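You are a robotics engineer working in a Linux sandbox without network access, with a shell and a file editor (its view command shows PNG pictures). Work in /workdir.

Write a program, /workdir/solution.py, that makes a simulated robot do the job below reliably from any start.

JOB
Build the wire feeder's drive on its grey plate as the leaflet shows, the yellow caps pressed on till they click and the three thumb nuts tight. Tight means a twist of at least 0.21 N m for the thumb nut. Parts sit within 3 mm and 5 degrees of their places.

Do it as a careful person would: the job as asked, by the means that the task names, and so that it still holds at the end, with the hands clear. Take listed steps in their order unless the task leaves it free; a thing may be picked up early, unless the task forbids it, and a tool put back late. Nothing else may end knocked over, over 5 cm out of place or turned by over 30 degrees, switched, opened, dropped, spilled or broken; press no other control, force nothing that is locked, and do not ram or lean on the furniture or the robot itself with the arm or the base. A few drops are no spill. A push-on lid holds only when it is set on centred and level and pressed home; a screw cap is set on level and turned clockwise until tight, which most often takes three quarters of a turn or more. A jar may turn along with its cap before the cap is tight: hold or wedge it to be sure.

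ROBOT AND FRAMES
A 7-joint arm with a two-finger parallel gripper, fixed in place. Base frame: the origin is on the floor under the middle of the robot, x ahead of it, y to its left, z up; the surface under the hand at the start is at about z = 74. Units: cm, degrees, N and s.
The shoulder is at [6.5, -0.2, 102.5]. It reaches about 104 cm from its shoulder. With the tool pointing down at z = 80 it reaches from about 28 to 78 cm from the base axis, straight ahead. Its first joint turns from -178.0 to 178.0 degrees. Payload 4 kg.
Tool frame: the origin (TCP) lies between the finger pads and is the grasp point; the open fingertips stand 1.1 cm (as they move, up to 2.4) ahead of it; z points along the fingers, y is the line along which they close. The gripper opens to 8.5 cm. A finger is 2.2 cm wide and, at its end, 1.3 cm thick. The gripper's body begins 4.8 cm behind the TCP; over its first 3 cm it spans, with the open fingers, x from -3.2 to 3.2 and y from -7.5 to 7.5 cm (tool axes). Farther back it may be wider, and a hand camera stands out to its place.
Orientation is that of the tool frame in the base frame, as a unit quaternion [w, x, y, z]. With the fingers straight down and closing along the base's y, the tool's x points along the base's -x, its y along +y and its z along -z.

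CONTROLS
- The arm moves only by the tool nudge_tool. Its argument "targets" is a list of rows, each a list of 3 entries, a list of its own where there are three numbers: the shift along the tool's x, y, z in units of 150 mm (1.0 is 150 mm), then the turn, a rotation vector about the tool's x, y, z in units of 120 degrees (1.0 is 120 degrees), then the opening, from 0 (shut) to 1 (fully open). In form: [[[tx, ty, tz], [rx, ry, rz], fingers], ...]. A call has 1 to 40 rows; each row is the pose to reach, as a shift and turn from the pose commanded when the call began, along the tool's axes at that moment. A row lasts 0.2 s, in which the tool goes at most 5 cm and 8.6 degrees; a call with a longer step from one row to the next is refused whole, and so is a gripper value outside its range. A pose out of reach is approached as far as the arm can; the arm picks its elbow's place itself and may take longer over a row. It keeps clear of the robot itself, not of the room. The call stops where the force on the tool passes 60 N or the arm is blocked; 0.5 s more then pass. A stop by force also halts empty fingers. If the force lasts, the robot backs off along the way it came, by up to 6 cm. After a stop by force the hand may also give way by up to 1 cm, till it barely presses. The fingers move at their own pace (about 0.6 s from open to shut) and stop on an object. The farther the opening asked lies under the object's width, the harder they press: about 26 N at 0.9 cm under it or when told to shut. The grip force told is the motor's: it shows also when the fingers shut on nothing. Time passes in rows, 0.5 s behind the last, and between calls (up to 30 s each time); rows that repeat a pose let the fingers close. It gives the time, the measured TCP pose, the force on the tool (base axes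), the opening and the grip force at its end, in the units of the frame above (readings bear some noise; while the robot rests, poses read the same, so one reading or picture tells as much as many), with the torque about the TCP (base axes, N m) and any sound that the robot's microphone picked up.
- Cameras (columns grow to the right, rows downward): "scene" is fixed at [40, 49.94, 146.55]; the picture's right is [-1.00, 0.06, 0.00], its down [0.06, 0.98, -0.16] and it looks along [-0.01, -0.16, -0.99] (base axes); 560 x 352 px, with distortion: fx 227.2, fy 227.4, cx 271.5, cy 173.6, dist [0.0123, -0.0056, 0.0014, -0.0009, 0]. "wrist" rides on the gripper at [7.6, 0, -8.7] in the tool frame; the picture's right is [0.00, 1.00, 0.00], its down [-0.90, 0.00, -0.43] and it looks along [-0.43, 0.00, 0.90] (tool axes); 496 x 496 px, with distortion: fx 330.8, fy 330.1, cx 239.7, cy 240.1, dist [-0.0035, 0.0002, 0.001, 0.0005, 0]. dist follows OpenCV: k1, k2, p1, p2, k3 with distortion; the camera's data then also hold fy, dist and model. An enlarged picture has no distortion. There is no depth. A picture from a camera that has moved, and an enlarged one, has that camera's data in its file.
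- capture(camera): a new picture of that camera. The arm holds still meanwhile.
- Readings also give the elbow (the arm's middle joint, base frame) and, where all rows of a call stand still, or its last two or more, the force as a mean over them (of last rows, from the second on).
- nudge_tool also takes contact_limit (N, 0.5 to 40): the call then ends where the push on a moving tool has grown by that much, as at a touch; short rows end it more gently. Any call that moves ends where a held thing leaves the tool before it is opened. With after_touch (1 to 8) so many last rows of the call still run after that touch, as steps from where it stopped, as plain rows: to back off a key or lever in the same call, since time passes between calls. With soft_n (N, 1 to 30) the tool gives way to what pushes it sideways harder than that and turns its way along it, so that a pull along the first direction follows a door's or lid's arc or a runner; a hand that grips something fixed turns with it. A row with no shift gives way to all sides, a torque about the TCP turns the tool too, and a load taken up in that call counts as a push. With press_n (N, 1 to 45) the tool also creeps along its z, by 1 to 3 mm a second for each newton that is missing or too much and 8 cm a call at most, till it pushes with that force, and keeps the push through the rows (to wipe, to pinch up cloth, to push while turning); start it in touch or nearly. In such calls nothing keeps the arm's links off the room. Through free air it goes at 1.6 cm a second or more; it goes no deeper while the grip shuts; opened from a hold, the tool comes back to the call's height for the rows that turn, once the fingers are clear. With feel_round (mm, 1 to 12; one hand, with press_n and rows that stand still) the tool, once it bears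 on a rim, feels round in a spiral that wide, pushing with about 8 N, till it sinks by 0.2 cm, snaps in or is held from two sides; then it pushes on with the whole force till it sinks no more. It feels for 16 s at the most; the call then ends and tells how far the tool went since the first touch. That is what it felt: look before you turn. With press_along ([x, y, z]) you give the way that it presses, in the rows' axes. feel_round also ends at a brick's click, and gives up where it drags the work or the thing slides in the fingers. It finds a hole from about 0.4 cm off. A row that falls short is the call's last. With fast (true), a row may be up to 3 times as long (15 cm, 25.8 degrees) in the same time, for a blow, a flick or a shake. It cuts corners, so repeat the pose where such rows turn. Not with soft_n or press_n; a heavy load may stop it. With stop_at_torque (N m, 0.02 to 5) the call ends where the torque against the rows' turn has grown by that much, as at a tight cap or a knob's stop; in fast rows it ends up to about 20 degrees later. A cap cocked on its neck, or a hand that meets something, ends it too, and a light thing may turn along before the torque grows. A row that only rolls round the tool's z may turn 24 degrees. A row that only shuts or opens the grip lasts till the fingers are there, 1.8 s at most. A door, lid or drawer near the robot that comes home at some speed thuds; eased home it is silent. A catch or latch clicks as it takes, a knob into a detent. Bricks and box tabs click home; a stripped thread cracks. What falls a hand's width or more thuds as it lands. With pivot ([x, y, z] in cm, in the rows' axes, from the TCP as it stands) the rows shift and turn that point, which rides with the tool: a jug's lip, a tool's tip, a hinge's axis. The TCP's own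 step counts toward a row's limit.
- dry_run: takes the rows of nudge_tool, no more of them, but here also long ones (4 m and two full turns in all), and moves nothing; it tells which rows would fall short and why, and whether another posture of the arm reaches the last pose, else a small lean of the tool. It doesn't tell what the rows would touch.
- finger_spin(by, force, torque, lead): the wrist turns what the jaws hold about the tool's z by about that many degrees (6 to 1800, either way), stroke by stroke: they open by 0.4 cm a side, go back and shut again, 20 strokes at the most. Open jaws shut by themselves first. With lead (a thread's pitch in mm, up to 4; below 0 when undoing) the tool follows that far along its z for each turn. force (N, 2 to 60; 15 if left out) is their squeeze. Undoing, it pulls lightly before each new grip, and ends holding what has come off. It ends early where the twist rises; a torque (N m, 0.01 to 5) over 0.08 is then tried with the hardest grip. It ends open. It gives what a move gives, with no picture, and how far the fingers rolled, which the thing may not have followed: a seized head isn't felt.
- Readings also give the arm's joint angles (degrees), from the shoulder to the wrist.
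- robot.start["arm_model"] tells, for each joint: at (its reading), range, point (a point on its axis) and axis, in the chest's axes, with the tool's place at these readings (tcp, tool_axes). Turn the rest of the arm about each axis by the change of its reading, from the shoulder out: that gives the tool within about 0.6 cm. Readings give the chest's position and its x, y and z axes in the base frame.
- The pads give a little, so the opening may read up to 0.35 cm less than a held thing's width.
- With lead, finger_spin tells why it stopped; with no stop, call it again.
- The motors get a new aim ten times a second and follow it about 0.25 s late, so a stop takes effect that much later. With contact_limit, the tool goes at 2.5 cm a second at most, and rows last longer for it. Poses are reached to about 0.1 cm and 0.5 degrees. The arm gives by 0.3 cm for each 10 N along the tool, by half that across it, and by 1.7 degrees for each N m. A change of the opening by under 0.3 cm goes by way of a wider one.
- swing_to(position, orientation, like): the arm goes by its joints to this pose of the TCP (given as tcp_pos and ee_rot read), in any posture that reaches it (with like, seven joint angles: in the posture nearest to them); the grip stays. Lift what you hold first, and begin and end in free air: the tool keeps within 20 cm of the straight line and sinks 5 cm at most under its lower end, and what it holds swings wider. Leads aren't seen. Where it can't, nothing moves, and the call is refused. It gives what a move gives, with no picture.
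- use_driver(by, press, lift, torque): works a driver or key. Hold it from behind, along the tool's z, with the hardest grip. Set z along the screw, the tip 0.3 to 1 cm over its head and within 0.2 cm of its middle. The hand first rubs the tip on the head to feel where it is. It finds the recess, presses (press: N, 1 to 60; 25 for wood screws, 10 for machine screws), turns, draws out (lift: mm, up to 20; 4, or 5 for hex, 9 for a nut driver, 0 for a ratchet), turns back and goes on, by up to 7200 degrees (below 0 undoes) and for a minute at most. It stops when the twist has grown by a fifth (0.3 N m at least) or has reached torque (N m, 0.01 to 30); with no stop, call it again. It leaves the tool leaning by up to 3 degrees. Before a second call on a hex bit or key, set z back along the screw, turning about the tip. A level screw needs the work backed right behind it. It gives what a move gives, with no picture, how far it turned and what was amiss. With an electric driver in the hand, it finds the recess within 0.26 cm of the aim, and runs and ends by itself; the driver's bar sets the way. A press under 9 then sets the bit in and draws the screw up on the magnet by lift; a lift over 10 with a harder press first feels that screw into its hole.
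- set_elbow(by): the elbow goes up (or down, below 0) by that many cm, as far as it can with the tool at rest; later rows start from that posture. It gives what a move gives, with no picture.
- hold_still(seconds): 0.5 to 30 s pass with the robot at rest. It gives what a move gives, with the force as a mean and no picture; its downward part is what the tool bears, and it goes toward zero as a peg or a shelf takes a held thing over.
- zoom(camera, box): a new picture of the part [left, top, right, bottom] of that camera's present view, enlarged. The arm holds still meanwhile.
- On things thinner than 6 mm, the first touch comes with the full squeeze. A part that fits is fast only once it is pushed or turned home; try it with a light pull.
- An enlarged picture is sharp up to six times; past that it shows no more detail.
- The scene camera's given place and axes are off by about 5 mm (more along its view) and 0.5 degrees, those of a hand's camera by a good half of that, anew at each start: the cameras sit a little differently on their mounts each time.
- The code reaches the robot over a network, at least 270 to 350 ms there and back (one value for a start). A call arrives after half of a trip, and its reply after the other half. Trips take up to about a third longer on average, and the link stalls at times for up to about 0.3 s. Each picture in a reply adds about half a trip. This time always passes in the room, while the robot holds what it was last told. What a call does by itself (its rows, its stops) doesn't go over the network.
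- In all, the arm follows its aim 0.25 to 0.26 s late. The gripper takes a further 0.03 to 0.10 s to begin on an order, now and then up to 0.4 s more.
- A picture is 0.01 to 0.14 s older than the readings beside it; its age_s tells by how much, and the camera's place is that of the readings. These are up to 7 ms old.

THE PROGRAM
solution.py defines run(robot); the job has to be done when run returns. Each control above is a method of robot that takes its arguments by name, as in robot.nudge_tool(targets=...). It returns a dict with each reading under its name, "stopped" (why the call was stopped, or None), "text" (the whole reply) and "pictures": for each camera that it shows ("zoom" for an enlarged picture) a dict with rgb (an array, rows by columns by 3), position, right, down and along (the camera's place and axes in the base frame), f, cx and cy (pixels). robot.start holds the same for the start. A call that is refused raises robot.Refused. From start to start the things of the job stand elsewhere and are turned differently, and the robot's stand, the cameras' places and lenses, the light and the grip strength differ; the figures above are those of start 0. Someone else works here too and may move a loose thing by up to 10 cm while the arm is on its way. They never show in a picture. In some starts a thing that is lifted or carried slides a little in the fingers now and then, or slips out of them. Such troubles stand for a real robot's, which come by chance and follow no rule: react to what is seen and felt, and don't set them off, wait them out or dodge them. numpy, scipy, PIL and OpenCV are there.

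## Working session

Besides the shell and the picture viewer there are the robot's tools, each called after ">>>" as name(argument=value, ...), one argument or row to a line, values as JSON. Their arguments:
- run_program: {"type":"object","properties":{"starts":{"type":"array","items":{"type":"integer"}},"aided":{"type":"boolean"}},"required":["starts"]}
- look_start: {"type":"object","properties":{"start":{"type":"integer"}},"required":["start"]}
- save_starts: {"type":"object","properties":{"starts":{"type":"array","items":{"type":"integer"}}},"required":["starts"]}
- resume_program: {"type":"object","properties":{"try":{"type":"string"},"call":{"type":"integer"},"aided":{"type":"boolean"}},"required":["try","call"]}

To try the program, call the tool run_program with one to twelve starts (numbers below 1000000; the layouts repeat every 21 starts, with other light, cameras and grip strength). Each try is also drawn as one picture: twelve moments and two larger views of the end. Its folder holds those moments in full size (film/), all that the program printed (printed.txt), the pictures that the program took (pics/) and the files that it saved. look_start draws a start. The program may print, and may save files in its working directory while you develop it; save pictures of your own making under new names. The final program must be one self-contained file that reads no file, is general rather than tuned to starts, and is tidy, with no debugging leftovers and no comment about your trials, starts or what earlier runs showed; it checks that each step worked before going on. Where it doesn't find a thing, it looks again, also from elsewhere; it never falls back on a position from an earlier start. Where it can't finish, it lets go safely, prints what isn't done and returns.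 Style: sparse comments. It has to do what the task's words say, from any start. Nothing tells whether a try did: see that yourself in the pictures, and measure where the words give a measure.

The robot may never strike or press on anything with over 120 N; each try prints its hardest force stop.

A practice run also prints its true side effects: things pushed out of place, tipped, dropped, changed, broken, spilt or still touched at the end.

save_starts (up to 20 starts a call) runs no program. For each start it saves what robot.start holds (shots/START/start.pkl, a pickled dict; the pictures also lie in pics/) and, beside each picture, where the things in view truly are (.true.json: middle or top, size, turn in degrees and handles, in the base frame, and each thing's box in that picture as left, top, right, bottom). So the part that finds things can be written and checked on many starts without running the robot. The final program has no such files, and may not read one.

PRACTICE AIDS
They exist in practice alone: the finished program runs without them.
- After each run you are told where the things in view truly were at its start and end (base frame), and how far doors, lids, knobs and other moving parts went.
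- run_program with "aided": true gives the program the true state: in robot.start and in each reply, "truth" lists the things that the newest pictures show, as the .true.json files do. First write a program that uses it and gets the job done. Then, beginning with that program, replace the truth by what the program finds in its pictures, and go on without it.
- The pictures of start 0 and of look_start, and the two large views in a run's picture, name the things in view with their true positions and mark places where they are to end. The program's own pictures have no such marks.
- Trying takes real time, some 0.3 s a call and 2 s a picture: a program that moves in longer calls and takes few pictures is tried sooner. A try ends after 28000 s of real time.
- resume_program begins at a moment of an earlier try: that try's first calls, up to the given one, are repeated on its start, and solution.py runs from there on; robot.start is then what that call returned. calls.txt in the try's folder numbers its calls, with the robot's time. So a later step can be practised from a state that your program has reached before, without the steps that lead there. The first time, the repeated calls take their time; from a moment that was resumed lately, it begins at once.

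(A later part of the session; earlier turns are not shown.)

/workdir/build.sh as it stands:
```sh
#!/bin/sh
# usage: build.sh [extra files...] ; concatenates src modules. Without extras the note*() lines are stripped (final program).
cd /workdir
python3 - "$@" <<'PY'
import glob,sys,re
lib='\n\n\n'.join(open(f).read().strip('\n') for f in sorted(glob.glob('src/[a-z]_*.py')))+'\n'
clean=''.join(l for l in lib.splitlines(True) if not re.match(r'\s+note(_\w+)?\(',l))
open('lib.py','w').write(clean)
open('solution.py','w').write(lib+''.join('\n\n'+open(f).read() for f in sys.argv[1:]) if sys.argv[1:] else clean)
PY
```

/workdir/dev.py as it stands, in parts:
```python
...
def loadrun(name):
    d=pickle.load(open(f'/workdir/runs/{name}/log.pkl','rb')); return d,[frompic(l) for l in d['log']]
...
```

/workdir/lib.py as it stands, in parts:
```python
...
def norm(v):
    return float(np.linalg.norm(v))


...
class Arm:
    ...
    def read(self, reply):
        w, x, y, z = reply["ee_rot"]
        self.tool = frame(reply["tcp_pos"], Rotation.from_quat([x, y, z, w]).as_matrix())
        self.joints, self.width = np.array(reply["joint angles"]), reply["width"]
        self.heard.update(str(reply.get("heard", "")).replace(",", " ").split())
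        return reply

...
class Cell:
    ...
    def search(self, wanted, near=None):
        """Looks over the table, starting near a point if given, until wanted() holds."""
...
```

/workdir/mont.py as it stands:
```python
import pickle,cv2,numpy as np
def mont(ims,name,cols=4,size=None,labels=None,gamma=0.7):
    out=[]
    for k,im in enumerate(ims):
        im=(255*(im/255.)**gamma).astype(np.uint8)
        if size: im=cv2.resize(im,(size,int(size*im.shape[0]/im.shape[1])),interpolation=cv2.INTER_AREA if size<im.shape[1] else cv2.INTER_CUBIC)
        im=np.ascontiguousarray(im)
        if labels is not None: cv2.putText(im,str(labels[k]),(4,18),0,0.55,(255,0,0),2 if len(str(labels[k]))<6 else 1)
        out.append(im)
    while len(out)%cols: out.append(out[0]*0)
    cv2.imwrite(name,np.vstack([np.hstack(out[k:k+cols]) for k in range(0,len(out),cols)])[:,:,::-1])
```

```bash
cd /workdir && cat src/h_job.py; cat tmp/dbg.py tmp/stress.py dev.py tmp/edit.py tmp/ev.py tmp/t9.py
```

```text
# ---------------------------------------------------------------- the job

PITCH = 0.1
TIGHT = 0.21
FASTENERS = ("cap", "nut")
ATTEMPTS = 14


class Stuck(Exception):
    """Trying again wouldn't help."""


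def sits_at(thing, place):
    wanted = Thing(thing.kind, place)
    return norm(thing.middle - wanted.middle) < 0.3 and alike(thing, wanted, 4.5)


class Fitter:
    def __init__(self, robot):
        self.arm = Arm(robot)
        self.cell = Cell(self.arm)
        self.plan = Planner(self.cell)
        self.near = None        # where the part in hand or sought was last
        self.slant = np.eye(4)  # what a free fit of the held part gets wrong
        self.usual_match = 1.0

    def complete(self, kind):
        """Whether all parts of this kind are accounted for."""
        known = self.cell.loose + self.cell.fitted
        return sum(thing.kind is kind for thing in known) >= sum(step.kind is kind for step in STEPS)

    def find(self, kind):
        """The loose parts of this kind, the nearest to the plate first."""
        cell = self.cell
        for _ in range(1 if kind in cell.fallen else 2):
            if kind in cell.fallen and not self.complete(kind):
                thing = cell.scan_plate(kind)
                note("ON PLATE", thing and (inv(cell.plate) @ thing.T)[:3, 3], thing and thing.tilt)
                if thing:
                    cell.add(thing)
            if cell.search(lambda: self.complete(kind), self.near):
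                break
            cell.fallen.add(kind)
        things = [thing for thing in cell.loose if thing.kind is kind]
        if not things:
            raise Setback(f"no {kind.name} was found")
        return sorted(things, key=lambda thing: norm(thing.middle - cell.plate[:3, 3]))

    def approach(self, thing, grasp):
        """Brings the hand over the part and corrects its pose; returns whether the grasp still suits."""
        cell, arm, tool = self.cell, self.arm, thing.T @ grasp.hold
        note("grasp", thing.kind.name, thing.T[:3, 3], round(thing.tilt), grasp.rest, grasp.width, round(grasp.opening, 1), cell.kin.to_polar(tool))
        arm.opening, self.near = grasp.opening, cell.below(thing.middle)
        self.plan.failed.append(tool)
        cell.travel(backed(tool, STAND_OFF))
        self.plan.failed.pop()
        match = refit([cell.scan()], thing)
        note("close look", (thing.T @ grasp.hold - tool)[:3, 3], turn_of(inv(tool) @ thing.T @ grasp.hold), round(match, 2))
        if match < 0.5:
            cell.loose = [other for other in cell.loose if other is not thing]
            self.plan.failed.append(tool)
            cell.scan()
            return False
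        cell.add(thing)
        tool = thing.T @ grasp.hold
        return self.plan.room(tool, grasp.opening, cell.obstacles(thing), -tool[:3, 2]) > 0.12

    def pick(self, thing, grasp):
        cell, arm, tool = self.cell, self.arm, thing.T @ grasp.hold
        cell.loose.remove(thing)
        arm.move(backed(tool, 6.5))
        arm.move(tool, contact_limit=5)
        if norm((arm.tool - tool)[:3, 3]) < 0.4:
            arm.grip(grasp.width - 1.3)
            note("width", arm.width, grasp.width)
        if abs(arm.width - grasp.width) > 0.4:
            self.plan.failed.append(tool)
            arm.grip(grasp.opening)
            arm.move(backed(tool, 4))
            raise Dropped(f"the fingers missed the {thing.kind.name}")
        self.plan.failed.clear()
        slide = (inv(tool) @ arm.tool)[:3, 3] * (1, 0, 1)
        arm.held = Thing(thing.kind, inv(grasp.hold @ pose(slide)))
        self.slant, self.usual_match = np.eye(4), 1.0
        if grasp.rest is None:
            self.gauge_held()
        arm.move(shifted(arm.aim, 2.5 * Z), pace=1)

    def view_held(self):
        """A picture of the held part, the pose at which it is thought to be, and a function that fits it."""
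        arm, kind, shape = self.arm, self.arm.held.kind, self.arm.held.kind.shape
        picture = arm.look(apply(arm.tool @ arm.held.T, shape.middle + 1.4 * (shape.corners - shape.middle)))
        picture.others, spin = self.cell.fixtures(), 1 if kind.period else 0.01
        note_picture(picture, kind=kind.name, guess=picture.tool @ arm.held.T)

        def fit_from(guess, reach, free=True):
            doubt = (0.3, 0.05, 0.3, 0.5, 4, spin) if free else (0.1, 0.05, 0.01, 0.1, 0.3, spin)
            return fit([picture], shape, guess, doubt, reach, picture.tool[:3, :3])

        return picture.tool, picture.tool @ arm.held.T, fit_from

    def gauge_held(self):
        """Finds how the part sits in the fingers while it still stands on the table."""
        tool, guess, fit_from = self.view_held()
        firm, match = fit_from(guess, 0.25, free=False)
        note("first", (firm - guess)[:3, 3] @ tool[:3, :3], round(match, 2))
        if match > 0.5:
            self.arm.held.T = inv(tool) @ firm
            self.slant, self.usual_match = inv(fit_from(firm, 0.1)[0]) @ firm, match
            note("slant", self.slant[:3, 3], turn_of(self.slant))

    def follow_held(self):
        """Finds how the part sits in the fingers now; returns its pose, or None if it can't be made out."""
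        tool, guess, fit_from = self.view_held()
        T, match = fit_from(guess, 0.25, free=False)
        if norm((T - guess)[:3, 3]) > 0.07 or match < self.usual_match - 0.25:
            starts = [guess @ inv(self.slant), T] + [shifted(guess, z * tool[:3, 2]) for z in (0.3, 0.6, 0.9)]
            free, other = max((fit_from(start, 0.4) for start in starts), key=lambda pair: pair[1])
            note("SLID", (T - guess)[:3, 3] @ tool[:3, :3], round(match, 2), round(self.usual_match, 2), "free", (free @ self.slant - guess)[:3, 3] @ tool[:3, :3], turn_of(free @ self.slant @ inv(guess)) @ tool[:3, :3], round(other, 2))
            if other > match + 0.05:
                T, match = free @ self.slant, other
        if match < 0.35:
            return None
        self.arm.held.T = inv(tool) @ T
        return T

    def set_down(self, rest):
        """Puts the held part on a free place of the table, with that side up."""
        cell, arm, kind = self.cell, self.arm, self.arm.held.kind
        for _ in range(3):
            place = self.plan.resting_place(rest)
            note("set down", (inv(cell.plate) @ place)[:3, 3], rest)
            cell.travel(shifted(place @ inv(arm.held.T), 4 * Z))
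            cell.scan()
            if cell.gap(kind.shape, place, cell.obstacles()) > 1:
                break
        before = arm.held.T
        if self.follow_held() is None or between(before[:3, 2], arm.held.T[:3, 2]) > 12:
            cell.fallen.add(kind)
        tool = place @ inv(arm.held.T)
        if not arm.move(shifted(tool, 0.6 * Z), contact_limit=3)["stopped"]:
            arm.move(shifted(tool, -0.4 * Z), contact_limit=3, pace=0.2)
        cell.add(Thing(kind, place))
        arm.held = None
        arm.grip(min(FULL_OPENING, arm.width + 1.2))
        arm.move(backed(arm.aim, 4), pace=1)

    def put_aside(self):
        arm = self.arm
        arm.move(shifted(arm.aim, 6 * Z), pace=1)
        up = (arm.tool @ arm.held.T)[2, :3]
        self.set_down(max(arm.held.kind.shape.rests, key=lambda rest: rest @ up))

    def line_up(self, place):
        """The tool's pose at which the held part would be at place."""
        arm, part = self.arm, self.follow_held()
        if part is not None:
            note("off", (inv(place) @ part)[:3, 3], turn_of(inv(place) @ part))
            if not arm.held.kind.period:
                place = place @ flat(0, 0, 0, heading((inv(place) @ part)[:3, 0]))
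            seat = place @ inv(arm.held.T)
            if self.plan.room(seat, arm.width + RELEASE, self.cell.obstacles(), Z) > 0.03:
                return seat
        raise Setback(f"the {arm.held.kind.name} has shifted in the fingers")

    def insert(self, step):
        """Brings the held part down its pin or into its pocket; returns its pose and how far it stays above its seat."""
        cell, arm = self.cell, self.arm
        proud = {"nut": step.depth - 0.3, "cap": 0.6}.get(step.kind.name, 0.2)
        place, _ = self.plan.seating(step, inv(arm.held.T), arm.width)
        if place is None:
            raise Setback(f"there is no room for the hand to fit the {step.kind.name}")
        seat = place @ inv(arm.held.T)
        cell.travel(shifted(seat, (step.depth + 2.5) * Z))
        for _ in range(3):
            for height in (1.5, 0.4):
                arm.move(shifted(seat, (step.depth + height) * Z), pace=0.4)
                seat = self.line_up(place)
            arm.move(shifted(seat, (step.depth + 0.15) * Z), shifted(seat, -0.3 * Z), contact_limit=5, pace=0.3)
            note("short", (arm.tool - seat)[:3, 3])
            if arm.tool[2, 3] - seat[2, 3] > proud:
                arm.move(arm.aim, rest=2, press_n=10, feel_round=3)
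                note("FELT", (arm.tool - seat)[:3, 3])
            if arm.tool[2, 3] - seat[2, 3] < proud:
                return place, max(0.0, arm.tool[2, 3] - seat[2, 3])
        raise Setback(f"the {step.kind.name} didn't go on")

    def press_home(self):
        if "snap" not in self.arm.heard:
            self.arm.move(self.arm.aim, rest=8, press_n=20)
        if "snap" not in self.arm.heard:
            raise Setback("the cap didn't click")

    def tighten(self, place, rise):
        """Runs a thumb nut down its thread stroke by stroke, then twists it tight."""
        arm, grasp = self.arm, KINDS["nut"].grasps[0]
        seat = shifted(tool_axes(heading(arm.aim[:3, 0])), apply(place, grasp.hold[:3, 3]))
        back, forth = self.plan.sweep(seat, grasp.width + RELEASE)
        note("sweep", back, forth, rise)
        if forth - back < 15:
            raise Setback("there is no room to turn the nut")

        def at(turn, height):
            return seat @ pose((0, 0, -height), (0, 0, turn))

        def regrip(squeeze):
            now = turn_of(inv(seat) @ arm.aim)[2]
            arm.move(at(now, rise), at(back, rise), opening=grasp.width + RELEASE, spin=22, rest=2, then=grasp.width - squeeze)

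        arm.held, rolled = None, 0
        while rolled < 360 * 12:
            rolled, rise = rolled + forth - back, max(0.0, rise - PITCH * (forth - back) / 360)
            if arm.move(at(turn_of(inv(seat) @ arm.aim)[2], rise), at(forth, rise - 0.03), spin=22, stop_at_torque=0.12)["stopped"]:
                regrip(2.0)
                twists = [0.0]
                while np.mean(twists[-2:]) < TIGHT + 0.1 and len(twists) < (forth - back) / 3:
                    twists.append(arm.move(arm.aim @ pose(turn=(0, 0, 3)), spin=1.5)["moment"][2])
                note("twists", rolled, rise, twists)
                if np.convolve(twists, (0.5, 0.5)).max() > TIGHT + 0.04:
                    return
            regrip(0.65)
        raise Stuck("the nut doesn't get tight")

    def let_go(self):
        arm = self.arm
        arm.held = None
        arm.grip(arm.width + RELEASE)
        arm.move(shifted(arm.aim, 3 * Z), shifted(arm.aim, 10 * Z), pace=2)

    def confirm(self, kind, place):
        """Whether pictures from two sides show the part in its place; if so, it counts as fitted."""
        cell, thing = self.cell, Thing(kind, place)
        pictures = [cell.look(circle(thing.middle, kind.shape.radius + 1)), cell.view_plate()]
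        thing.T, match = fit(pictures, kind.shape, place, (0.1, 0.1, 0.3, 1, 1, 2 if kind.period else 0.01), 0.3)
        note("placed", (inv(place) @ thing.T)[:3, 3], turn_of(inv(place) @ thing.T), round(match, 2))
        note_picture(pictures[0], kind=kind.name, guess=place, T=thing.T, placed=True)
        if match < 0.45 or not sits_at(thing, place):
            thing = cell.scan_plate(kind)
            note("SECOND LOOK", thing and ((inv(place) @ thing.T)[:3, 3], turn_of(inv(place) @ thing.T)))
            if thing is None or not sits_at(thing, place):
                return False
        cell.fitted.append(Thing(kind, place))
        cell.reference = pictures[1]
        return True

    def attempt(self, step):
        """Fits the step's part, or does one thing that has to come first; returns whether the part is fitted."""
        arm, cell, kind = self.arm, self.cell, step.kind
        if arm.held:
            self.put_aside()
        things = self.find(kind)
        if kind.name not in FASTENERS and sits_at(things[0], cell.plate @ step.place):
            cell.loose.remove(things[0])
            return self.confirm(kind, cell.plate @ step.place)
        thing, grasp = self.plan.choose(things)
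        if not self.approach(thing, grasp):
            return False
        self.pick(thing, grasp)
        if grasp.rest is not None:
            self.set_down(grasp.rest)
            return False
        arm.heard.clear()
        place, rise = self.insert(step)
        if kind.name == "cap":
            self.press_home()
        if kind.name == "nut":
            self.tighten(place, rise)
        self.let_go()
        if self.confirm(kind, place):
            return True
        raise (Stuck if kind.name in FASTENERS else Dropped)(f"the {kind.name} isn't seen in its place")

    def fit_part(self, step):
        arm, cell, trouble = self.arm, self.cell, f"the {step.kind.name} couldn't be brought to its place"
        for _ in range(ATTEMPTS):
            try:
                if self.attempt(step):
                    return
            except Dropped as setback:
                note("DROPPED", setback, apply(inv(cell.plate), arm.tool[:3, 3]))
                trouble, self.near = str(setback), cell.below(arm.tool[:3, 3])
                cell.fallen.add(step.kind)
                arm.move(shifted(arm.aim, 6 * Z))
            except Setback as setback:
                note("SETBACK", setback)
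                trouble = str(setback)
        raise Stuck(trouble)

    def build(self, scene):
        cell = self.cell
        try:
            cell.set_up(scene)
        except Setback:
            cell.set_up(scene)
        cell.search(lambda: all(map(self.complete, KINDS.values())))
        note_survey(cell)
        for step in STEPS:
            note("=== STEP", step.kind.name, self.arm.robot.t)
            self.fit_part(step)

    def give_up(self):
        """Sets down what the hand holds and draws it clear."""
        arm = self.arm
        try:
            if arm.held:
                self.put_aside()
        except Setback:
            if arm.held:
                arm.move(shifted(arm.aim, -25 * Z), contact_limit=3)
        self.let_go()


def run(robot):
    fitter, scene = Fitter(robot), robot.start["pictures"]["scene"]
    try:
        fitter.build(Picture(scene, given_pose(scene)))
        print("The drive is built: all parts are seated, both caps have clicked and the three nuts are tight.")
    except Exception as trouble:
        note_error()
        left = ", ".join(step.kind.name for step in STEPS[len(fitter.cell.fitted):])
        print(f"Stopped: {trouble}. Not fitted: {left}.")
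        with suppress(Setback):
            fitter.give_up()
import pickle, time, os
np.set_printoptions(precision=3, suppress=True, linewidth=200)
LOG = []
DEBUG = open('debug.txt', 'w')
def note(*w): print(*w, file=DEBUG, flush=True)
class Spy:
    def __init__(s, r): s.r = r; s.start = r.start; s.Refused = r.Refused; s.n = 0; s.truth = []; s.t = 0; s.seen = {}
    def __getattr__(s, n):
        def f(**k):
            r = getattr(s.r, n)(**k); s.n += 1; s.t = r.get('time', s.t)
            if r.get('truth'):
                s.truth = r['truth']
                for t in s.truth:
                    key = (t['name'], round(t['centre'][0] / 2), round(t['centre'][1] / 2))
                    s.seen.pop(key, None); s.seen[key] = dict(name=t['name'], centre=t['centre'], yaw=t.get('yaw'), tilt=t.get('tilt'), t=s.t)
            if n == 'dry_run':
                if 'short' in r['text']: note('   dry', r['text'][r['text'].find('(row'):][:130])
            elif n != 'zoom':
                o = {a: (np.round(b, 2).tolist() if a != 'targets' else len(b)) for a, b in k.items()}
                note(f'   [{s.n} {s.t}] {n}', o, 'tcp', r['tcp_pos'], 'F', r['ft_force'], 'w', r['width'], 'q', np.round(r['joint angles']).astype(int).tolist(), 'STOP ' + str(r['stopped']).split('; the comm')[0] if r['stopped'] else '', {a: b for a, b in r.items() if a not in ('stopped', 'time', 'tcp_pos', 'ee_rot', 'ft_force', 'width', 'finger_force', 'joint angles', 'elbow', 'chest position', 'chest axes', 'pictures', 'text', 'truth', 'moment', "joints allow a turn about the tool's z of", 'mean force') and 'stopped in' not in a} or '')
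            return r
        return f
_look = Arm.look
def look(self, points=None):
    p = _look(self, points)
    LOG.append(dict(n=self.robot.n, png=cv2.imencode('.png', p.rgb)[1], K=p.K, camera=p.camera, tool=p.tool, opening=p.opening, aim=self.aim, truth=self.robot.truth))
    p.log = LOG[-1]
    return p
Arm.look = look

def note_picture(p, **k): p.log.update(k)
def note_error():
    import traceback; note('ERROR', traceback.format_exc()[-700:])
def note_survey(c):
    c.first = [(t.kind.name, t.T) for t in c.loose]; note('survey', len(c.loose), c.plate[:3, 3], turn_of(c.plate))
CELLS = []
_init = Cell.__init__
def init(self, arm): _init(self, arm); CELLS.append(self)
Cell.__init__ = init
_examine = Cell.examine
def examine(self, point):
    t = _examine(self, point)
    LOG[-1].update(point=point, fallen=[k.name for k in self.fallen], nfit=len(self.fitted))
    if t: LOG[-1].update(kind=t.kind.name, T=t.T, seen=True)
    if hasattr(self, 'first') or not t: note('examine', self.arm.robot.n, point, t and (t.kind.name, round(t.tilt)))
    return t
Cell.examine = examine
_iop = identify_on_plate
def identify_on_plate(pictures, around, kind, changed):
    t = _iop(pictures, around, kind, changed)
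    pictures[0].log.update(onplate=dict(around=around, kind=kind.name, changed=np.packbits(changed), n=len(pictures), nfit=len(CELLS[0].fitted), ref=CELLS[0].reference.log['n']))
    for p in pictures:
        if t: p.log.update(kind=kind.name, T=t.T)
    return t
def dump(c, robot):
    pickle.dump(dict(log=LOG, plate=c.plate, leaflet=c.leaflet, wood=c.wood, first=getattr(c, 'first', None), loose=[(t.kind.name, t.T) for t in c.loose], start={k: v for k, v in robot.start.items() if k != 'pictures'}), open('log.pkl', 'wb'))
_run = run
def run(robot):
    robot = Spy(robot)
    try: _run(robot)
    finally: dump(CELLS[0], robot)
RATE = 0.35
_travel = Cell.travel
STATE = dict(rng=None, done=set())
def travel(self, goal):
    arm = self.arm
    if STATE['rng'] is None: STATE['rng'] = np.random.default_rng(int(arm.lens['rgb'].sum()))
    rng, k = STATE['rng'], len(self.fitted)
    if arm.held and k not in STATE['done'] and norm((goal[:3, 3] - self.plate[:3, 3])[:2]) < 12:
        STATE['done'].add(k)
        if rng.random() < RATE:
            path = self.route(goal)
            n = int(rng.uniform(2, len(path) - 1))
            arm.move(*path[:n], pace=2.5)
            held, arm.held = arm.held, None
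            note('TESTDROP', held.kind.name, (inv(self.plate) @ arm.aim @ held.T)[:3, 3])
            arm.move(*path[n:n + 2], pace=2.5, opening=min(8.5, arm.width + 1.5), rest=3)
            raise Dropped('test drop')
    _travel(self, goal)
Cell.travel = travel
import sys; sys.path.insert(0,'/workdir')
import pickle, time
from lib import *
from mont import mont
np.set_printoptions(precision=3,suppress=True,linewidth=200)
def draw(p,shape,T,im=None,col=(0,255,0),scale=1):
    if im is None: im=cv2.resize(p.rgb,None,fx=scale,fy=scale,interpolation=cv2.INTER_CUBIC)
    pts,_=shape.edges(apply(inv(T),p.eye))
    for u,v in p.project(apply(T,pts)):
        if -50<=u<2000 and -50<=v<2000: cv2.circle(im,(int(((u+.5)*scale-.5)*16),int(((v+.5)*scale-.5)*16)),12,col,-1,cv2.LINE_AA,4)
    return im
def topic(l):
    p=Picture(l['data'],l['camera'].copy(),l['tool'],l['width']); p.data,p.read=l['data'],l['read']; return p
def load9(s):
    d=pickle.load(open(f'/workdir/runs/009_start{s}/log.pkl','rb'))
    P0,E,bias=pickle.load(open('/workdir/tmp/cal.pkl','rb'))[s]
    pics=[]
    for l in d['log']:
        p=topic(l); c=given_pose(p.data); p.camera=frame(c[:3,3]-bias[:3],inv(pose(turn=bias[3:]))[:3,:3]@c[:3,:3]); p.tool=p.camera@inv(MOUNT); p.tag=l['tag']; p.truth=l['truth']; pics.append(p)
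    P,E,m=fit_plate_and_mount([p for p in pics if p.tag!='part'],P0)
    for p in pics: p.camera=p.tool@MOUNT@E
    return P,pics
NAMES={'drive gear':'gear','brass pinion':'pinion','inlet guide':'inlet guide','centre guide':'centre guide','outlet guide':'outlet guide','grooved drive roll':'drive roll','pivot bridge':'bridge','pressure roll':'pressure roll','retaining cap':'cap','tension lever':'lever','thumb nut':'nut','pressure arm':'arm'}
def outline(im,mask,col=(0,255,0)):
    im=np.ascontiguousarray(im); cv2.drawContours(im,cv2.findContours(mask.astype(np.uint8),cv2.RETR_LIST,cv2.CHAIN_APPROX_NONE)[0],-1,col,1); return im
def frompic(l):
    rgb=cv2.imdecode(l['png'],cv2.IMREAD_UNCHANGED); K=l['K']
    p=Picture(dict(rgb=rgb,f=K[0,0],cx=K[0,2],cy=K[1,2]),l['camera'],l['tool'],l['opening']); p.l=l; return p
def loadrun(name):
    d=pickle.load(open(f'/workdir/runs/{name}/log.pkl','rb')); return d,[frompic(l) for l in d['log']]
def show(name,ns,cols=4,size=330,out='tmp/a.png',overlay=True):
    d,pics=loadrun(name); ims=[];lab=[]
    for p in pics:
        n=p.l['n']
        if (ns[0]<=n<=ns[1]) if isinstance(ns,tuple) else n in ns:
            im=p.rgb
            if overlay and 'T' in p.l: im=draw(p,KINDS[p.l['kind']].shape,p.l['T'])
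            ims.append(im); lab.append(str(n))
    mont(ims,out,cols=cols,size=size,labels=lab,gamma=0.8); return d,pics
def edit(p,pairs):
    p='/workdir/src/'+p; s=open(p).read()
    for a,b in pairs:
        if isinstance(a,tuple):
            i=s.index(a[0]); j=s.index(a[1],i) if a[1] else len(s)
            s=s[:i]+b+s[j:]
        else:
            assert a in s,(p,a); s=s.replace(a,b)
    open(p,'w').write(s)
import sys,re,glob
W=int(sys.argv[2]) if len(sys.argv)>2 else 130
for d in sorted(glob.glob(f'runs/{sys.argv[1]}*')):
    L=[l.rstrip() for l in open(d+'/debug.txt')]
    steps=sum(l.startswith('===') for l in L)
    print('##',d,'steps',steps,open(d+'/printed.txt').read().strip()[:90].replace('\n',' '))
    step='';last=None;n=0;out=[]
    for l in L:
        m=re.match(r'   \[(\d+) ',l)
        if m: n=m.group(1)
        elif l.startswith('==='): step=l[9:].rsplit(' ',1)[0]; out=[]
        elif l.startswith('survey') and not l.startswith('survey 20'): print('  ',l)
        elif l.startswith(('DROPPED','SETBACK','FELT','TESTDROP','SECOND','ERROR','ON PLATE [')) and 'test drop' not in l or l.startswith('grasp') and not re.search(r'\] 0 ',l):
            l=re.sub(r'(\.\d)\d+',r'\1',l); l=re.sub(r' +',' ',l).replace('slipped out of the fingers','')
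            if l!=last: print('  ',n,step,'|',l[:W])
            last=l
        elif l.startswith('SLID'):
            v=[float(x) for x in re.findall(r'-?\d+\.\d*',l)]
            if max(map(abs,v[5:8]))>0.5 or max(map(abs,v[8:11]))>6: print('  ',n,step,'|',re.sub(r' +',' ',re.sub(r'(\.\d\d)\d+',r'\1',l))[:W])
exec(open('/workdir/dev.py').read())
import types
def fake(name):
    d=pickle.load(open(f'/workdir/runs/{name}/log.pkl','rb'))
    arm=types.SimpleNamespace(kin=Kinematics(d['start']),aim=np.eye(4),held=None,width=0,opening=8.5,joints=np.zeros(7),can_follow=lambda p:True)
    c=Cell(arm); c.plate,c.leaflet=d['plate'],d['leaflet']; c.loose=[Thing(KINDS[k],T) for k,T in d.get('first') or d['loose']]
    c.loose=[t for t in c.loose if c.gap(*t.body,c.fixtures())>-2]
    for t in c.loose:
        if t.tilt<1: t.T=flat(*t.T[:3,3],heading(t.T[:3,0]))
    c.ground=[t.middle for t in c.loose]
    return d,arm,c,Planner(c)
if __name__=='__main__':
  for name in sys.argv[1:]:
    d,arm,c,pl=fake(name); print(name,len(c.loose),c.kin.solve(c.viewpoint(apply(c.plate,(0,2,0)),36))); T0=time.time()
    for step in STEPS:
        t0=time.time()
        ths=sorted((t for t in c.loose if t.kind is step.kind),key=lambda t:norm(t.middle-c.plate[:3,3]))
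        try: th,g=pl.choose(ths)
        except Setback as e: print('  NO GRASP',e,c.kin.to_polar(ths[0].T)[:2],(inv(c.plate)@ths[0].T)[:3,3]); c.loose.remove(ths[0]); c.fitted.append(Thing(step.kind,c.plate@step.place)); continue
        c.loose.remove(th); s='' if c.kin.easy(th.T@g.hold) else 'HARD %s'%c.kin.solve(th.T@g.hold).round()
        if g.rest is not None:
            arm.held=Thing(th.kind,inv(g.hold)); arm.width=g.width; arm.aim=th.T@g.hold; s+=' FETCH %s %s w%s %s'%(th.kind.name,c.kin.to_polar(arm.aim).round(0),g.width,g.rest)
            th=Thing(th.kind,pl.resting_place(g.rest)); arm.held=None; g=pl.fitting_grasp(th); s+=' -> %s'%(inv(c.plate)@th.T)[:2,3]
            if g is None: print('  NO 2nd GRASP',step.kind.name,s); continue
        place,merit=pl.seating(step,g.hold,g.width)
        arm.held=Thing(th.kind,inv(g.hold)); arm.opening=max(0,g.width-1.3); arm.aim=shifted(th.T@g.hold,2.5*Z); arm.joints[6]=c.kin.to_polar(arm.aim)[5]
        t1=time.time(); path=c.route(shifted(place@g.hold,(step.depth+2.5)*Z)); t2=time.time(); arm.held=None
        if 'HARD' in s or place is None or len(sys.argv)==2: print('  ',step.kind.name,s,'seat',(round(heading((inv(c.plate)@place@g.hold)[:3,0])),round(pl.room(place@g.hold,g.width+RELEASE,c.obstacles(),Z),2)),round(t1-t0,1),round(t2-t1,1),[round((T@inv(g.hold))[2,3]-74) for T in path[1:]] if len(sys.argv)==2 else '')
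        c.fitted.append(Thing(step.kind,c.plate@step.place))
    print('   time',round(time.time()-T0))
```

```bash
cd /workdir && ./build.sh && grep -n -B12 -A3 "fingers missed" runs/020_start0/debug.txt | cut -c1-220 | head -50; ls runs/020_start0; cat runs/020_start0/printed.txt
```

```text
79-   [120 233.6] nudge_tool {'targets': 16} tcp [31.56, 33.04, 104.9] F [0.3, -0.1, 0.1] w 8.52 q [36, 6, -18, 102, 2, 57, -2]  
80-placed [0.063 0.03  0.003] [0.786 0.113 0.   ] 0.77
81-=== STEP pinion 233.6
82-grasp pinion [17.966 46.31  73.964] 0 None 2.0 3.6 [75.509 47.821 77.898  0.    -0.    -0.509]
83-   [123 239.3] nudge_tool {'targets': 12} tcp [17.98, 46.37, 86.9] F [-0.1, -0.1, 0.5] w 3.67 q [61, 36, -23, 94, 16, 53, -14]  
84-close look [0.026 0.108 0.   ] [-0.  0. -0.] 0.92
85-   [125 241.3] nudge_tool {'targets': 1} tcp [18.04, 46.38, 84.5] F [0.9, 0.1, -0.6] w 3.67 q [61, 38, -22, 96, 17, 49, -15]  
86-   [126 244.8] nudge_tool {'targets': 2, 'contact_limit': 5} tcp [18.02, 46.38, 78.02] F [0.1, 0.2, -0.1] w 3.67 q [63, 44, -19, 99, 20, 40, -18]  
87-   [127 246.2] nudge_tool {'targets': 2} tcp [18.02, 46.37, 78.02] F [-0.1, -0.1, -0.4] w 0.76 q [63, 44, -19, 99, 20, 40, -18]  
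88-width 0.76 2.0
89-   [128 247.8] nudge_tool {'targets': 2} tcp [18.02, 46.37, 78.02] F [0.4, 0.0, 0.9] w 3.63 q [63, 44, -19, 99, 20, 40, -18]  
90-   [129 248.8] nudge_tool {'targets': 1} tcp [18.05, 46.35, 81.96] F [-0.8, -0.4, -0.9] w 3.63 q [62, 40, -20, 98, 18, 45, -16]  
91:DROPPED the fingers missed the pinion [-18.495  -0.68    0.997]
92-   [130 250.0] nudge_tool {'targets': 2} tcp [18.0, 46.41, 87.86] F [0.7, 0.4, 0.1] w 3.63 q [61, 35, -23, 94, 16, 54, -14]  
93-   [132 253.7] nudge_tool {'targets': 12} tcp [31.53, 33.15, 105.03] F [0.4, 0.9, 0.2] w 8.51 q [36, 6, -18, 102, 3, 58, -2]  
94-ON PLATE None None
calls.txt
debug.txt
film
film.png
log.pkl
pics
printed.txt
solution.py
The drive is built: all parts are seated, both caps have clicked and the three nuts are tight.
```

```bash
cd /workdir && python3 tmp/ev.py 020 110 | grep -v "ON PLATE" | head -150
```

```text
## runs/020_start0 steps 20 The drive is built: all parts are seated, both caps have clicked and the three nuts are ti
   69 gear | TESTDROP gear [ -3.9 -11.9 2.9]
   129 pinion | DROPPED the fingers missed the pinion [-18.4 -0.6 0.9]
   379 pressure roll | TESTDROP pressure roll [ 1.0 12.6 7.4]
   654 nut | TESTDROP nut [-14.6 9.2 4.5]
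## runs/020_start1 steps 4 Stopped: the inlet guide can't be grasped where it lies. Not fitted: inlet guide, centre g
   62 gear | DROPPED the fingers missed the gear [-33.1 2.5 -0.6]
   86 gear | TESTDROP gear [-22.9 -1.8 -3.0]
   93 gear | grasp gear [17.3 51.9 74.5] 2 [0. 0. 1.] 4.7 6.3 [77.5 53.1 77.1 1.3 -0.0 -2.3]
   111 gear | grasp gear [16.4 52.8 75.5] 43 [0. 0. 1.] 4.7 6.3 [ 80.2 54.8 77.5 -24.0 17.9 53.5]
   208 inlet guide | SETBACK the inlet guide can't be grasped where it lies
   208 inlet guide | ERROR Traceback (most recent call last):
## runs/020_start11 steps 3 Stopped: no pinion was found. Not fitted: pinion, inlet guide, centre guide, outlet guide,
   65 gear | TESTDROP gear [ 1.6 -14.2 -3.0]
   142 pinion | TESTDROP pinion [ -8.2 -18.1 -4.4]
   193 pinion | SETBACK no pinion was found
   787 pinion | ERROR Traceback (most recent call last):
## runs/020_start12 steps 16 Stopped: test drop. Not fitted: lever, lever, nut, nut, nut.
   88 gear | DROPPED the gear  [-21.0 11.3 0.7]
   127 pinion | TESTDROP pinion [-5.9 -7.9 4.5]
   207 centre guide | TESTDROP centre guide [-14.7 -11.0 -2.9]
   220 centre guide | grasp centre guide [28.6 33.2 74.7] 90 [-0. 1. -0.] 3.9 5.6 [53.0 40.8 76.8 -0.4 -0.1 17.3]
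   237 centre guide | grasp centre guide [25.4 47.1 74.7] 90 [0. 0. 1.] 5.2 6.8 [ 65.0 53.2 76.5 20.8 21.5 -44.1]
   285 outlet guide | DROPPED the outlet guide  [-19.7 -12.1 0.4]
   309 outlet guide | FELT [ 0.1 -0.0 -0.0]
   421 blue arm | SLID [-0.16 0.09 0.00] 0.46 0.85 free [ 0.08 -0.01 0.75 ] [ 0.16 8.03 -0.03] 0.9
   441 bridge | DROPPED the bridge  [9.5 9.5 7.2]
   496 pressure roll | TESTDROP pressure roll [-4. 1.9 7.5]
   568 pressure roll | FELT [ 0.2 -0.1 1.9 ]
   574 pressure roll | FELT [-0.0 -0.2 1.9]
   580 pressure roll | FELT [ 0.2 -0.1 1.9]
   580 pressure roll | SETBACK the pressure roll didn't go on
   693 lever | TESTDROP lever [27.6 0.5 -4.4]
   701 lever | grasp lever [66.0 13.3 74.7] 86 [-0.9 -0. 0.2] 0.7 2.3 [14.3 64.6 76.9 5.8 8.8 56.4]
   705 lever | grasp lever [65.9 13.4 74.7] 91 [-0.9 -0. 0.2] 0.7 2.3 [14.5 64.3 77.0 0.7 1.0 55.0]
   721 lever | grasp lever [59.0 10.4 74.8] 78 [-0.5 -0.0 0.8] 0.7 2.3 [12.4 57.6 77.0 12.3 12.9 46.3]
   723 lever | grasp lever [58.9 10.4 74.7] 89 [-0.9 -0. 0.2] 0.7 2.3 [12.8 57.1 77.0 -0.5 -0.5 45.3]
   739 lever | grasp lever [59.0 10.4 74.8] 78 [-0.5 -0.0 0.8] 0.7 2.3 [12.4 57.6 77.0 12.3 12.9 46.3]
   741 lever | grasp lever [59.2 10.3 74.7] 89 [-0.9 -0. 0.2] 0.7 2.3 [12.7 57.3 77.0 -0.3 -0.4 45.8]
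   757 lever | grasp lever [59.0 10.4 74.8] 78 [-0.5 -0.0 0.8] 0.7 2.3 [12.4 57.6 77.0 12.3 12.9 46.3]
   759 lever | grasp lever [59.1 10.3 74.7] 90 [-0.9 -0. 0.2] 0.7 2.3 [12.7 57.2 77.0 -0.2 -0.2 45.8]
   775 lever | grasp lever [59.0 10.4 74.8] 78 [-0.5 -0.0 0.8] 0.7 2.3 [12.4 57.6 77.0 12.3 12.9 46.3]
   777 lever | grasp lever [59.0 10.3 74.7] 90 [-0.9 -0. 0.2] 0.7 2.3 [12.7 57.2 77.0 -0.3 -0.3 44.8]
   793 lever | grasp lever [59.0 10.4 74.8] 78 [-0.5 -0.0 0.8] 0.7 2.3 [12.4 57.6 77.0 12.2 12.9 46.4 ]
   795 lever | grasp lever [59.0 10.4 74.7] 90 [-0.9 -0. 0.2] 0.7 2.3 [12.8 57.2 77.0 0.0 0.0 45.5]
   811 lever | ERROR Traceback (most recent call last):
## runs/020_start13 steps 2 Stopped: no gear was found. Not fitted: gear, pinion, inlet guide, centre guide, outlet gu
   68 gear | DROPPED the fingers missed the gear [-42.7 -0.6 -0.7]
   94 gear | TESTDROP gear [-14.2 1.2 4.4]
   278 gear | SETBACK no gear was found
   287 gear | grasp gear [41.5 32.9 83.4] 73 [0. 0. 1.] 4.7 6.3 [ 42.8 46.1 84.9 -0.2 -30.0 2.9]
   339 gear | SETBACK no gear was found
   906 gear | ERROR Traceback (most recent call last):
## runs/020_start15 steps 4 Stopped: no inlet guide was found. Not fitted: inlet guide, centre guide, outlet guide, dr
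   81 gear | TESTDROP gear [-11.7 2.8 4.5 ]
   88 gear | grasp gear [49.2 26.7 76.2] 167 [-0.9 -0.1 0. ] 4.7 6.3 [ 32.0 51.1 77.2 -20.7 23.5 22.3]
   92 gear | grasp gear [49.4 27.0 76.1] 179 [-0.9 -0.1 0. ] 4.7 6.3 [ 32.2 51.7 76.8 -13.6 26.7 25.0]
   102 gear | DROPPED the gear  [-17.2 4.1 3.6]
   108 gear | grasp gear [50.4 27.1 76.1] 171 [-0.8 -0.5 0. ] 4.7 6.3 [ 31.8 52.6 76.8 -13.3 14.9 36.6]
   126 gear | grasp gear [42.5 38.2 76.4] 90 [0. 0. 1.] 4.7 6.3 [ 43.7 52.7 77.6 30.2 0.5 -96.4]
   128 gear | grasp gear [41.5 38.3 75.6] 43 [0. 0. 1.] 4.7 6.3 [ 48.6 53.5 77.5 -22.8 19.8 41.3 ]
   137 gear | grasp gear [42.4 34.9 75.2] 29 [0. 0. 1.] 4.7 6.3 [42.8 50.4 77.7 29.8 -4.4 75.2]
   143 gear | grasp gear [41.9 37.9 76.3] 90 [0. 0. 1.] 4.7 6.3 [43.6 52.0 77.4 50.9 0.3 75.8]
   192 gear | TESTDROP gear [-38.7 3.8 -4.5]
   253 inlet guide | TESTDROP inlet guide [-8.4 6.8 4.5]
   309 inlet guide | SETBACK no inlet guide was found
   972 inlet guide | ERROR Traceback (most recent call last):
## runs/020_start3 steps 11 Stopped: the bridge can't be grasped where it lies. Not fitted: bridge, pressure roll, pre
   89 gear | TESTDROP gear [-28.3 3.2 -0.0]
   128 pinion | SLID [ 0.03 0.01 -0.00] 0.3 1.0 free [-0.11 -0.02 -0.20] [ 0.91 -6.56 0.00] 0.65
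   166 inlet guide | TESTDROP inlet guide [-21.5 11.0 -4.4]
   173 inlet guide | grasp inlet guide [44.4 34.6 74.7 ] 52 [0. 0. 1.] 1.5 3.2 [ 43.4 49.7 78.8 -5.5 -8.3 -32.5]
   265 drive roll | TESTDROP drive roll [-4. -2.0 7.8 ]
   333 blue arm | TESTDROP blue arm [34.2 0.7 -4.5]
   362 bridge | SETBACK the bridge can't be grasped where it lies
   362 bridge | ERROR Traceback (most recent call last):
## runs/020_start6 steps 6 Stopped: the outlet guide can't be grasped where it lies. Not fitted: outlet guide, drive 
   68 gear | TESTDROP gear [-14.3 -15.0 -4.4]
   121 gear | DROPPED the fingers missed the gear [-32.1 -2.7 -0.6]
   160 pinion | TESTDROP pinion [ 1.3 -12.7 -2.9]
   176 pinion | DROPPED the fingers missed the pinion [ 1.4 -13.0 1.1]
   260 outlet guide | TESTDROP outlet guide [8.3 0.0 4.4]
   273 outlet guide | SETBACK the outlet guide can't be grasped where it lies
   273 outlet guide | ERROR Traceback (most recent call last):
## runs/020_start8 steps 5 Stopped: the centre guide can't be grasped where it lies. Not fitted: centre guide, outlet
   112 pinion | TESTDROP pinion [ 0. -3.5 4.9 ]
   123 pinion | grasp pinion [43.1 0.9 84.8] 151 [-0.9 0.1 -0. ] 3.5 5.2 [ 3.9 37.4 85.5 -38.6 10.4 78.3]
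   133 pinion | SLID [0.07 0.00 0.00] 0.37 1.0 free [-0.07 0.00 0.62] [ 0.21 -6.39 -0.00] 0.34
   139 pinion | grasp pinion [47.9 30.7 75.7] 90 [0. 0. 1.] 3.5 5.2 [ 34.3 53.7 77.2 19.0 23.4 -46.6]
   154 pinion | DROPPED the pinion  [-25.5 2.5 0.8 ]
   201 inlet guide | FELT [-0.0 -0.0 -0.0]
   218 centre guide | TESTDROP centre guide [-9.1 6.9 4.4]
   273 centre guide | SETBACK no centre guide was found
   282 centre guide | SETBACK the centre guide can't be grasped where it lies
   282 centre guide | ERROR Traceback (most recent call last):
## runs/020_start9 steps 2 Stopped: the fingers missed the gear. Not fitted: gear, pinion, inlet guide, centre guide,
   86 gear | TESTDROP gear [ 4. -2.0 7.8 ]
   141 gear | SETBACK no gear was found
   259 gear | grasp gear [44.0 33.9 83.3] 146 [ 0.1 -0.9 -0. ] 4.7 6.3 [ 41.2 51.2 84.4 18.8 13.2 -23.8]
   318 gear | SETBACK no gear was found
   599 gear | grasp gear [45.5 35.7 87.9] 111 [-0.8 -0.5 0. ] 4.7 6.3 [41.8 52.3 89.4 4.7 -9.5 6.3]
   658 gear | SETBACK no gear was found
   667 gear | grasp gear [43.9 33.9 83.3] 149 [ 0.1 -0.9 -0. ] 4.7 6.3 [41.8 50.9 84.2 -2.5 0.0 -0.1]
   676 gear | DROPPED the fingers missed the gear [ 3.6 -0.7 7.3]
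   677 gear | ERROR Traceback (most recent call last):
```

```bash
cd /workdir && cat > tmp/t20.py <<'EOF'
exec(open('/workdir/dev.py').read())
for name,n0,n1,nm in (('020_start0',120,150,'pinion'),('020_start1',50,80,'gear'),('020_start6',110,135,'gear'),('020_start6',165,190,'pinion')):
    d,pics=loadrun(name)
    print(name)
    for p in pics:
        if n0<=p.l['n']<=n1:
            print(p.l['n'],[(np.round(t['centre'],1).tolist(),t.get('tilt')) for t in p.l['truth'] if nm in t['name']])
EOF
python3 tmp/t20.py; grep -n -B8 -A1 "fingers missed" runs/020_start1/debug.txt runs/020_start6/debug.txt runs/020_start13/debug.txt| cut -c12-220
```

```text
020_start0
121 [([18.0, 46.4, 75.3], 0)]
124 [([18.0, 46.4, 75.3], 0)]
133 [([22.4, 50.6, 75.3], 0)]
137 [([22.4, 50.6, 75.3], 0)]
138 [([22.4, 50.6, 75.3], 0)]
141 [([22.4, 50.6, 75.3], 0)]
145 [([22.4, 50.6, 75.3], 0)]
020_start1
50 [([23.2, 74.8, 75.0], 0), ([13.7, 62.4, 75.0], 0)]
51 [([23.2, 74.8, 75.0], 0), ([13.7, 62.4, 75.0], 0)]
52 [([23.2, 74.8, 75.0], 0), ([13.7, 62.4, 75.0], 0)]
53 [([23.2, 74.8, 75.0], 0), ([13.7, 62.4, 75.0], 0)]
54 [([23.2, 74.8, 75.0], 0), ([13.7, 62.4, 75.0], 0)]
57 [([23.2, 74.8, 75.0], 0), ([13.7, 62.4, 75.0], 0)]
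66 [([23.2, 74.8, 75.0], 0), ([8.4, 57.2, 75.0], 0)]
69 [([23.2, 74.8, 75.0], 0), ([8.4, 57.2, 75.0], 0)]
72 [([23.2, 74.8, 75.0], 0), ([8.4, 57.2, 75.0], 0)]
75 [([23.2, 74.8, 75.0], 0), ([8.4, 57.2, 75.0], 0)]
76 [([23.2, 74.8, 75.0], 0), ([8.4, 57.2, 75.0], 0)]
79 [([23.2, 74.8, 75.0], 0), ([8.4, 57.2, 75.0], 0)]
020_start6
110 [([13.8, 61.3, 79.0], 0), ([34.4, 42.2, 82.0], 0)]
117 [([14.2, 61.3, 75.0], 0), ([34.4, 42.2, 82.0], 0)]
125 [([14.2, 61.3, 75.0], 0), ([34.4, 42.2, 82.0], 0)]
128 [([14.2, 61.3, 75.0], 0), ([34.4, 42.2, 82.0], 0)]
129 [([14.2, 61.3, 75.0], 0), ([34.4, 42.2, 82.0], 0)]
132 [([14.2, 61.3, 75.0], 0), ([34.4, 42.2, 82.0], 0)]
020_start6
165 [([30.5, 30.8, 75.3], 0)]
168 [([30.5, 30.8, 75.3], 0)]
169 [([30.5, 30.8, 75.3], 0)]
172 [([30.5, 30.8, 75.3], 0)]
180 [([30.5, 30.8, 75.3], 0)]
183 [([30.5, 30.8, 75.3], 0)]
184 [([30.5, 30.8, 75.3], 0)]
185 [([30.5, 30.8, 75.3], 0)]
188 [([30.5, 30.8, 75.3], 0)]
art1/debug.txt-16-   [56 98.1] nudge_tool {'targets': 29} tcp [13.83, 62.63, 85.31] F [-0.7, 0.9, -0.5] w 6.33 q [80, 54, -6, 57, 5, 69, 4]  
art1/debug.txt-17-close look [-0.057  0.098  0.   ] [-0.  0.  0.] 0.93
art1/debug.txt-18-   [58 100.2] nudge_tool {'targets': 1} tcp [13.72, 62.53, 82.95] F [-0.6, -0.3, -0.6] w 6.33 q [80, 55, -6, 59, 6, 66, 4]  
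art1/debug.txt-19-   [59 103.7] nudge_tool {'targets': 2, 'contact_limit': 5} tcp [13.68, 62.43, 76.33] F [-1.2, 0.1, 0.7] w 6.33 q [81, 60, -5, 62, 5, 58, 4]  
art1/debug.txt-20-   [60 105.3] nudge_tool {'targets': 2} tcp [13.64, 62.43, 76.32] F [0.5, 0.3, -0.6] w 3.43 q [81, 60, -5, 62, 5, 58, 4]  
art1/debug.txt-21-width 3.43 4.7
art1/debug.txt-22-   [61 106.9] nudge_tool {'targets': 2} tcp [13.64, 62.43, 76.32] F [0.0, 0.7, 0.5] w 6.33 q [81, 60, -5, 62, 5, 58, 4]  
art1/debug.txt-23-   [62 108.1] nudge_tool {'targets': 2} tcp [13.57, 62.54, 80.38] F [-0.2, 0.5, -0.7] w 6.33 q [81, 57, -5, 61, 5, 63, 4]  
art1/debug.txt:24:DROPPED the fingers missed the gear [-33.139   2.588  -0.623]
art1/debug.txt-25-   [63 109.3] nudge_tool {'targets': 2} tcp [13.71, 62.57, 86.43] F [-0.1, 0.7, -0.8] w 6.33 q [81, 53, -5, 57, 5, 70, 4]  

art6/debug.txt-73-   [114 220.6] nudge_tool {'targets': 4} tcp [14.99, 60.36, 80.26] F [0.2, -0.4, -0.6] w 6.0 q [66, 53, -23, 76, 15, 48, 39]  
art6/debug.txt-74-grasp gear [13.972 61.353 73.914] 0 None 4.7 6.3 [82.605 61.859 76.381  0.    -0.    15.   ]
art6/debug.txt-75-   [116 224.5] nudge_tool {'targets': 11} tcp [13.95, 61.29, 85.6] F [-0.7, -0.9, -0.2] w 6.28 q [77, 52, -13, 61, 11, 68, 9]  
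art6/debug.txt-76-close look [0.186 0.03  0.   ] [-0.  0.  0.] 0.92
art6/debug.txt-77-   [118 226.5] nudge_tool {'targets': 1} tcp [14.16, 61.46, 82.84] F [-1.1, -0.9, 0.0] w 6.28 q [77, 54, -12, 62, 11, 64, 9]  
art6/debug.txt-78-   [119 229.9] nudge_tool {'targets': 2, 'contact_limit': 5} tcp [13.8, 61.5, 76.07] F [-0.2, -0.4, -0.3] w 6.28 q [77, 59, -12, 65, 12, 57, 8]  
art6/debug.txt-79-   [120 231.2] nudge_tool {'targets': 2} tcp [13.79, 61.51, 76.14] F [0.1, 0.1, -0.9] w 6.28 q [77, 59, -12, 65, 12, 57, 8]  
art6/debug.txt-80-   [121 232.5] nudge_tool {'targets': 2} tcp [13.99, 61.62, 80.28] F [0.5, 0.4, 0.1] w 6.28 q [77, 56, -12, 63, 12, 62, 8]  
art6/debug.txt:81:DROPPED the fingers missed the gear [-32.177  -2.797  -0.634]
art6/debug.txt-82-   [122 233.8] nudge_tool {'targets': 2} tcp [13.99, 61.59, 86.4] F [-0.7, -0.1, -0.7] w 6.28 q [77, 52, -13, 60, 11, 69, 9]  

art6/debug.txt-127-examine 169 [30.586 30.843 73.913] ('pinion', 0)
art6/debug.txt-128-grasp pinion [30.424 30.747 73.913] 0 None 2.0 3.6 [51.542 39.254 77.847  0.    -0.     8.458]
art6/debug.txt-129-   [171 348.2] nudge_tool {'targets': 12} tcp [30.55, 30.68, 86.77] F [-1.0, 0.6, -0.6] w 3.62 q [37, 26, -19, 111, 12, 44, -3]  
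art6/debug.txt-130-close look [0.085 0.025 0.   ] [-0.  0.  0.] 0.95
art6/debug.txt-131-   [173 350.2] nudge_tool {'targets': 1} tcp [30.55, 30.64, 84.32] F [0.6, -0.9, 0.9] w 3.62 q [38, 29, -18, 113, 14, 40, -4]  
art6/debug.txt-132-   [174 353.7] nudge_tool {'targets': 2, 'contact_limit': 5} tcp [30.58, 30.34, 77.77] F [1.0, -0.4, 0.0] w 3.62 q [41, 37, -14, 116, 17, 29, -7]  
art6/debug.txt-133-   [175 355.0] nudge_tool {'targets': 2} tcp [30.56, 30.36, 77.76] F [-0.4, 0.0, -0.2] w 3.62 q [41, 37, -14, 116, 17, 29, -7]  
art6/debug.txt-134-   [176 356.3] nudge_tool {'targets': 2} tcp [30.48, 30.51, 82.02] F [-0.4, -0.1, -0.8] w 3.62 q [39, 32, -16, 115, 15, 36, -5]  
art6/debug.txt:135:DROPPED the fingers missed the pinion [  1.496 -13.086   1.112]
art6/debug.txt-136-   [177 357.5] nudge_tool {'targets': 2} tcp [30.35, 30.82, 88.01] F [0.3, -0.8, 0.1] w 3.62 q [37, 25, -19, 110, 12, 46, -3]  

art13/debug.txt-19-close look [-0.032  0.135 -0.   ] [-0.  0. -0.] 0.85
art13/debug.txt-20-grasp gear [ 7.815 71.199 74.02 ] 0 [0. 0. 1.] 4.7 6.3 [88.536 70.644 76.587 -0.    -0.     1.464]
art13/debug.txt-21-   [63 106.4] nudge_tool {'targets': 5} tcp [7.82, 70.46, 85.57] F [0.4, 0.0, 0.4] w 6.3 q [91, 68, 14, 24, -13, 88, 5]  
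art13/debug.txt-22-close look [-0.007 -0.01  -0.   ] [-0.  0.  0.] 0.88
art13/debug.txt-23-   [65 108.7] nudge_tool {'targets': 1} tcp [7.85, 70.41, 82.94] F [-0.2, 0.0, -1.4] w 6.3 q [91, 69, 14, 28, -13, 84, 5]  
art13/debug.txt-24-   [66 112.1] nudge_tool {'targets': 2, 'contact_limit': 5} tcp [7.87, 70.64, 76.15] F [-0.5, -0.4, 1.0] w 6.3 q [92, 73, 13, 31, -13, 77, 6]  
art13/debug.txt-25-   [67 113.3] nudge_tool {'targets': 2} tcp [7.89, 70.65, 76.18] F [0.6, -0.3, 0.5] w 6.3 q [92, 73, 13, 31, -13, 77, 6]  
art13/debug.txt-26-   [68 114.5] nudge_tool {'targets': 1} tcp [8.0, 70.6, 80.28] F [0.7, -0.6, 0.0] w 6.3 q [91, 70, 13, 30, -12, 80, 5]  
art13/debug.txt:27:DROPPED the fingers missed the gear [-42.76   -0.621  -0.742]
art13/debug.txt-28-   [69 115.7] nudge_tool {'targets': 2} tcp [7.87, 70.41, 86.35] F [0.9, -0.6, -1.2] w 6.3 q [91, 68, 13, 25, -12, 88, 5]  
```

```bash
cd /workdir && cat > tmp/t21.py <<'EOF'
import re,glob,numpy as np
np.set_printoptions(precision=2,suppress=True,linewidth=200)
for d in sorted(glob.glob('runs/020*')):
    L=open(d+'/debug.txt').read().splitlines(); E=[]
    for i,l in enumerate(L):
        if l.startswith('close look') and i+2<len(L) and "'contact_limit': 5" in L[i+2] and 'STOP' not in L[i+2]:
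            g=[x for x in L[:i] if x.startswith('grasp')][-1]
            pol=np.array(re.findall(r'-?\d+\.?\d*(?:e-?\d+)?',g[g.rindex('['):]),float)
            if abs(pol[3])+abs(pol[4])>1: continue
            f=lambda s:np.array(eval(re.search(r'tcp (\[.*?\])',s).group(1)))
            q=lambda s:np.array(eval(re.search(r' q (\[.*?\])',s).group(1)))
            e=f(L[i+2])-f(L[i+1])+[0,0,6.5]; b=np.radians(pol[0])
            E.append([e[0]*np.cos(b)+e[1]*np.sin(b),-e[0]*np.sin(b)+e[1]*np.cos(b),e[2]])
    E=np.array(E); n=np.linalg.norm(E,axis=1)
    print(d,len(E),'mean',E.mean(0),'sd',E.std(0),'norms',np.sort(n)[::-1][:6])
EOF
python3 tmp/t21.py; sed -n 115,122p runs/020_start6/calls.txt | cut -c1-400
```

```text
runs/020_start0 25 mean [-0.01  0.01 -0.02] sd [0.06 0.06 0.07] norms [0.24 0.21 0.18 0.15 0.14 0.14]
runs/020_start1 5 mean [-0.02 -0.01 -0.1 ] sd [0.08 0.07 0.05] norms [0.21 0.16 0.14 0.13 0.1 ]
runs/020_start11 4 mean [-0.02  0.01 -0.05] sd [0.03 0.02 0.1 ] norms [0.23 0.05 0.05 0.03]
runs/020_start12 28 mean [-0.   -0.01 -0.02] sd [0.07 0.07 0.07] norms [0.2  0.2  0.19 0.19 0.17 0.17]
runs/020_start13 3 mean [ 0.02 -0.07 -0.1 ] sd [0.17 0.05 0.16] norms [0.37 0.27 0.13]
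runs/020_start15 6 mean [-0.03  0.01 -0.09] sd [0.07 0.04 0.14] norms [0.26 0.26 0.19 0.13 0.11 0.1 ]
runs/020_start3 13 mean [-0.06  0.02 -0.03] sd [0.13 0.09 0.1 ] norms [0.34 0.3  0.24 0.22 0.2  0.19]
runs/020_start6 10 mean [-0.01 -0.   -0.03] sd [0.13 0.15 0.18] norms [0.45 0.42 0.31 0.29 0.23 0.2 ]
runs/020_start8 7 mean [-0.03  0.03 -0.06] sd [0.07 0.13 0.12] norms [0.25 0.24 0.22 0.21 0.16 0.15]
runs/020_start9 2 mean [ 0.05  0.06 -0.  ] sd [0.05 0.12 0.16] norms [0.26 0.17]
115 221.5 s dry_run
116 224.5 s nudge_tool
117 224.9 s zoom
118 226.5 s nudge_tool
119 229.9 s nudge_tool
120 231.2 s nudge_tool
121 232.5 s nudge_tool
122 233.8 s nudge_tool
```

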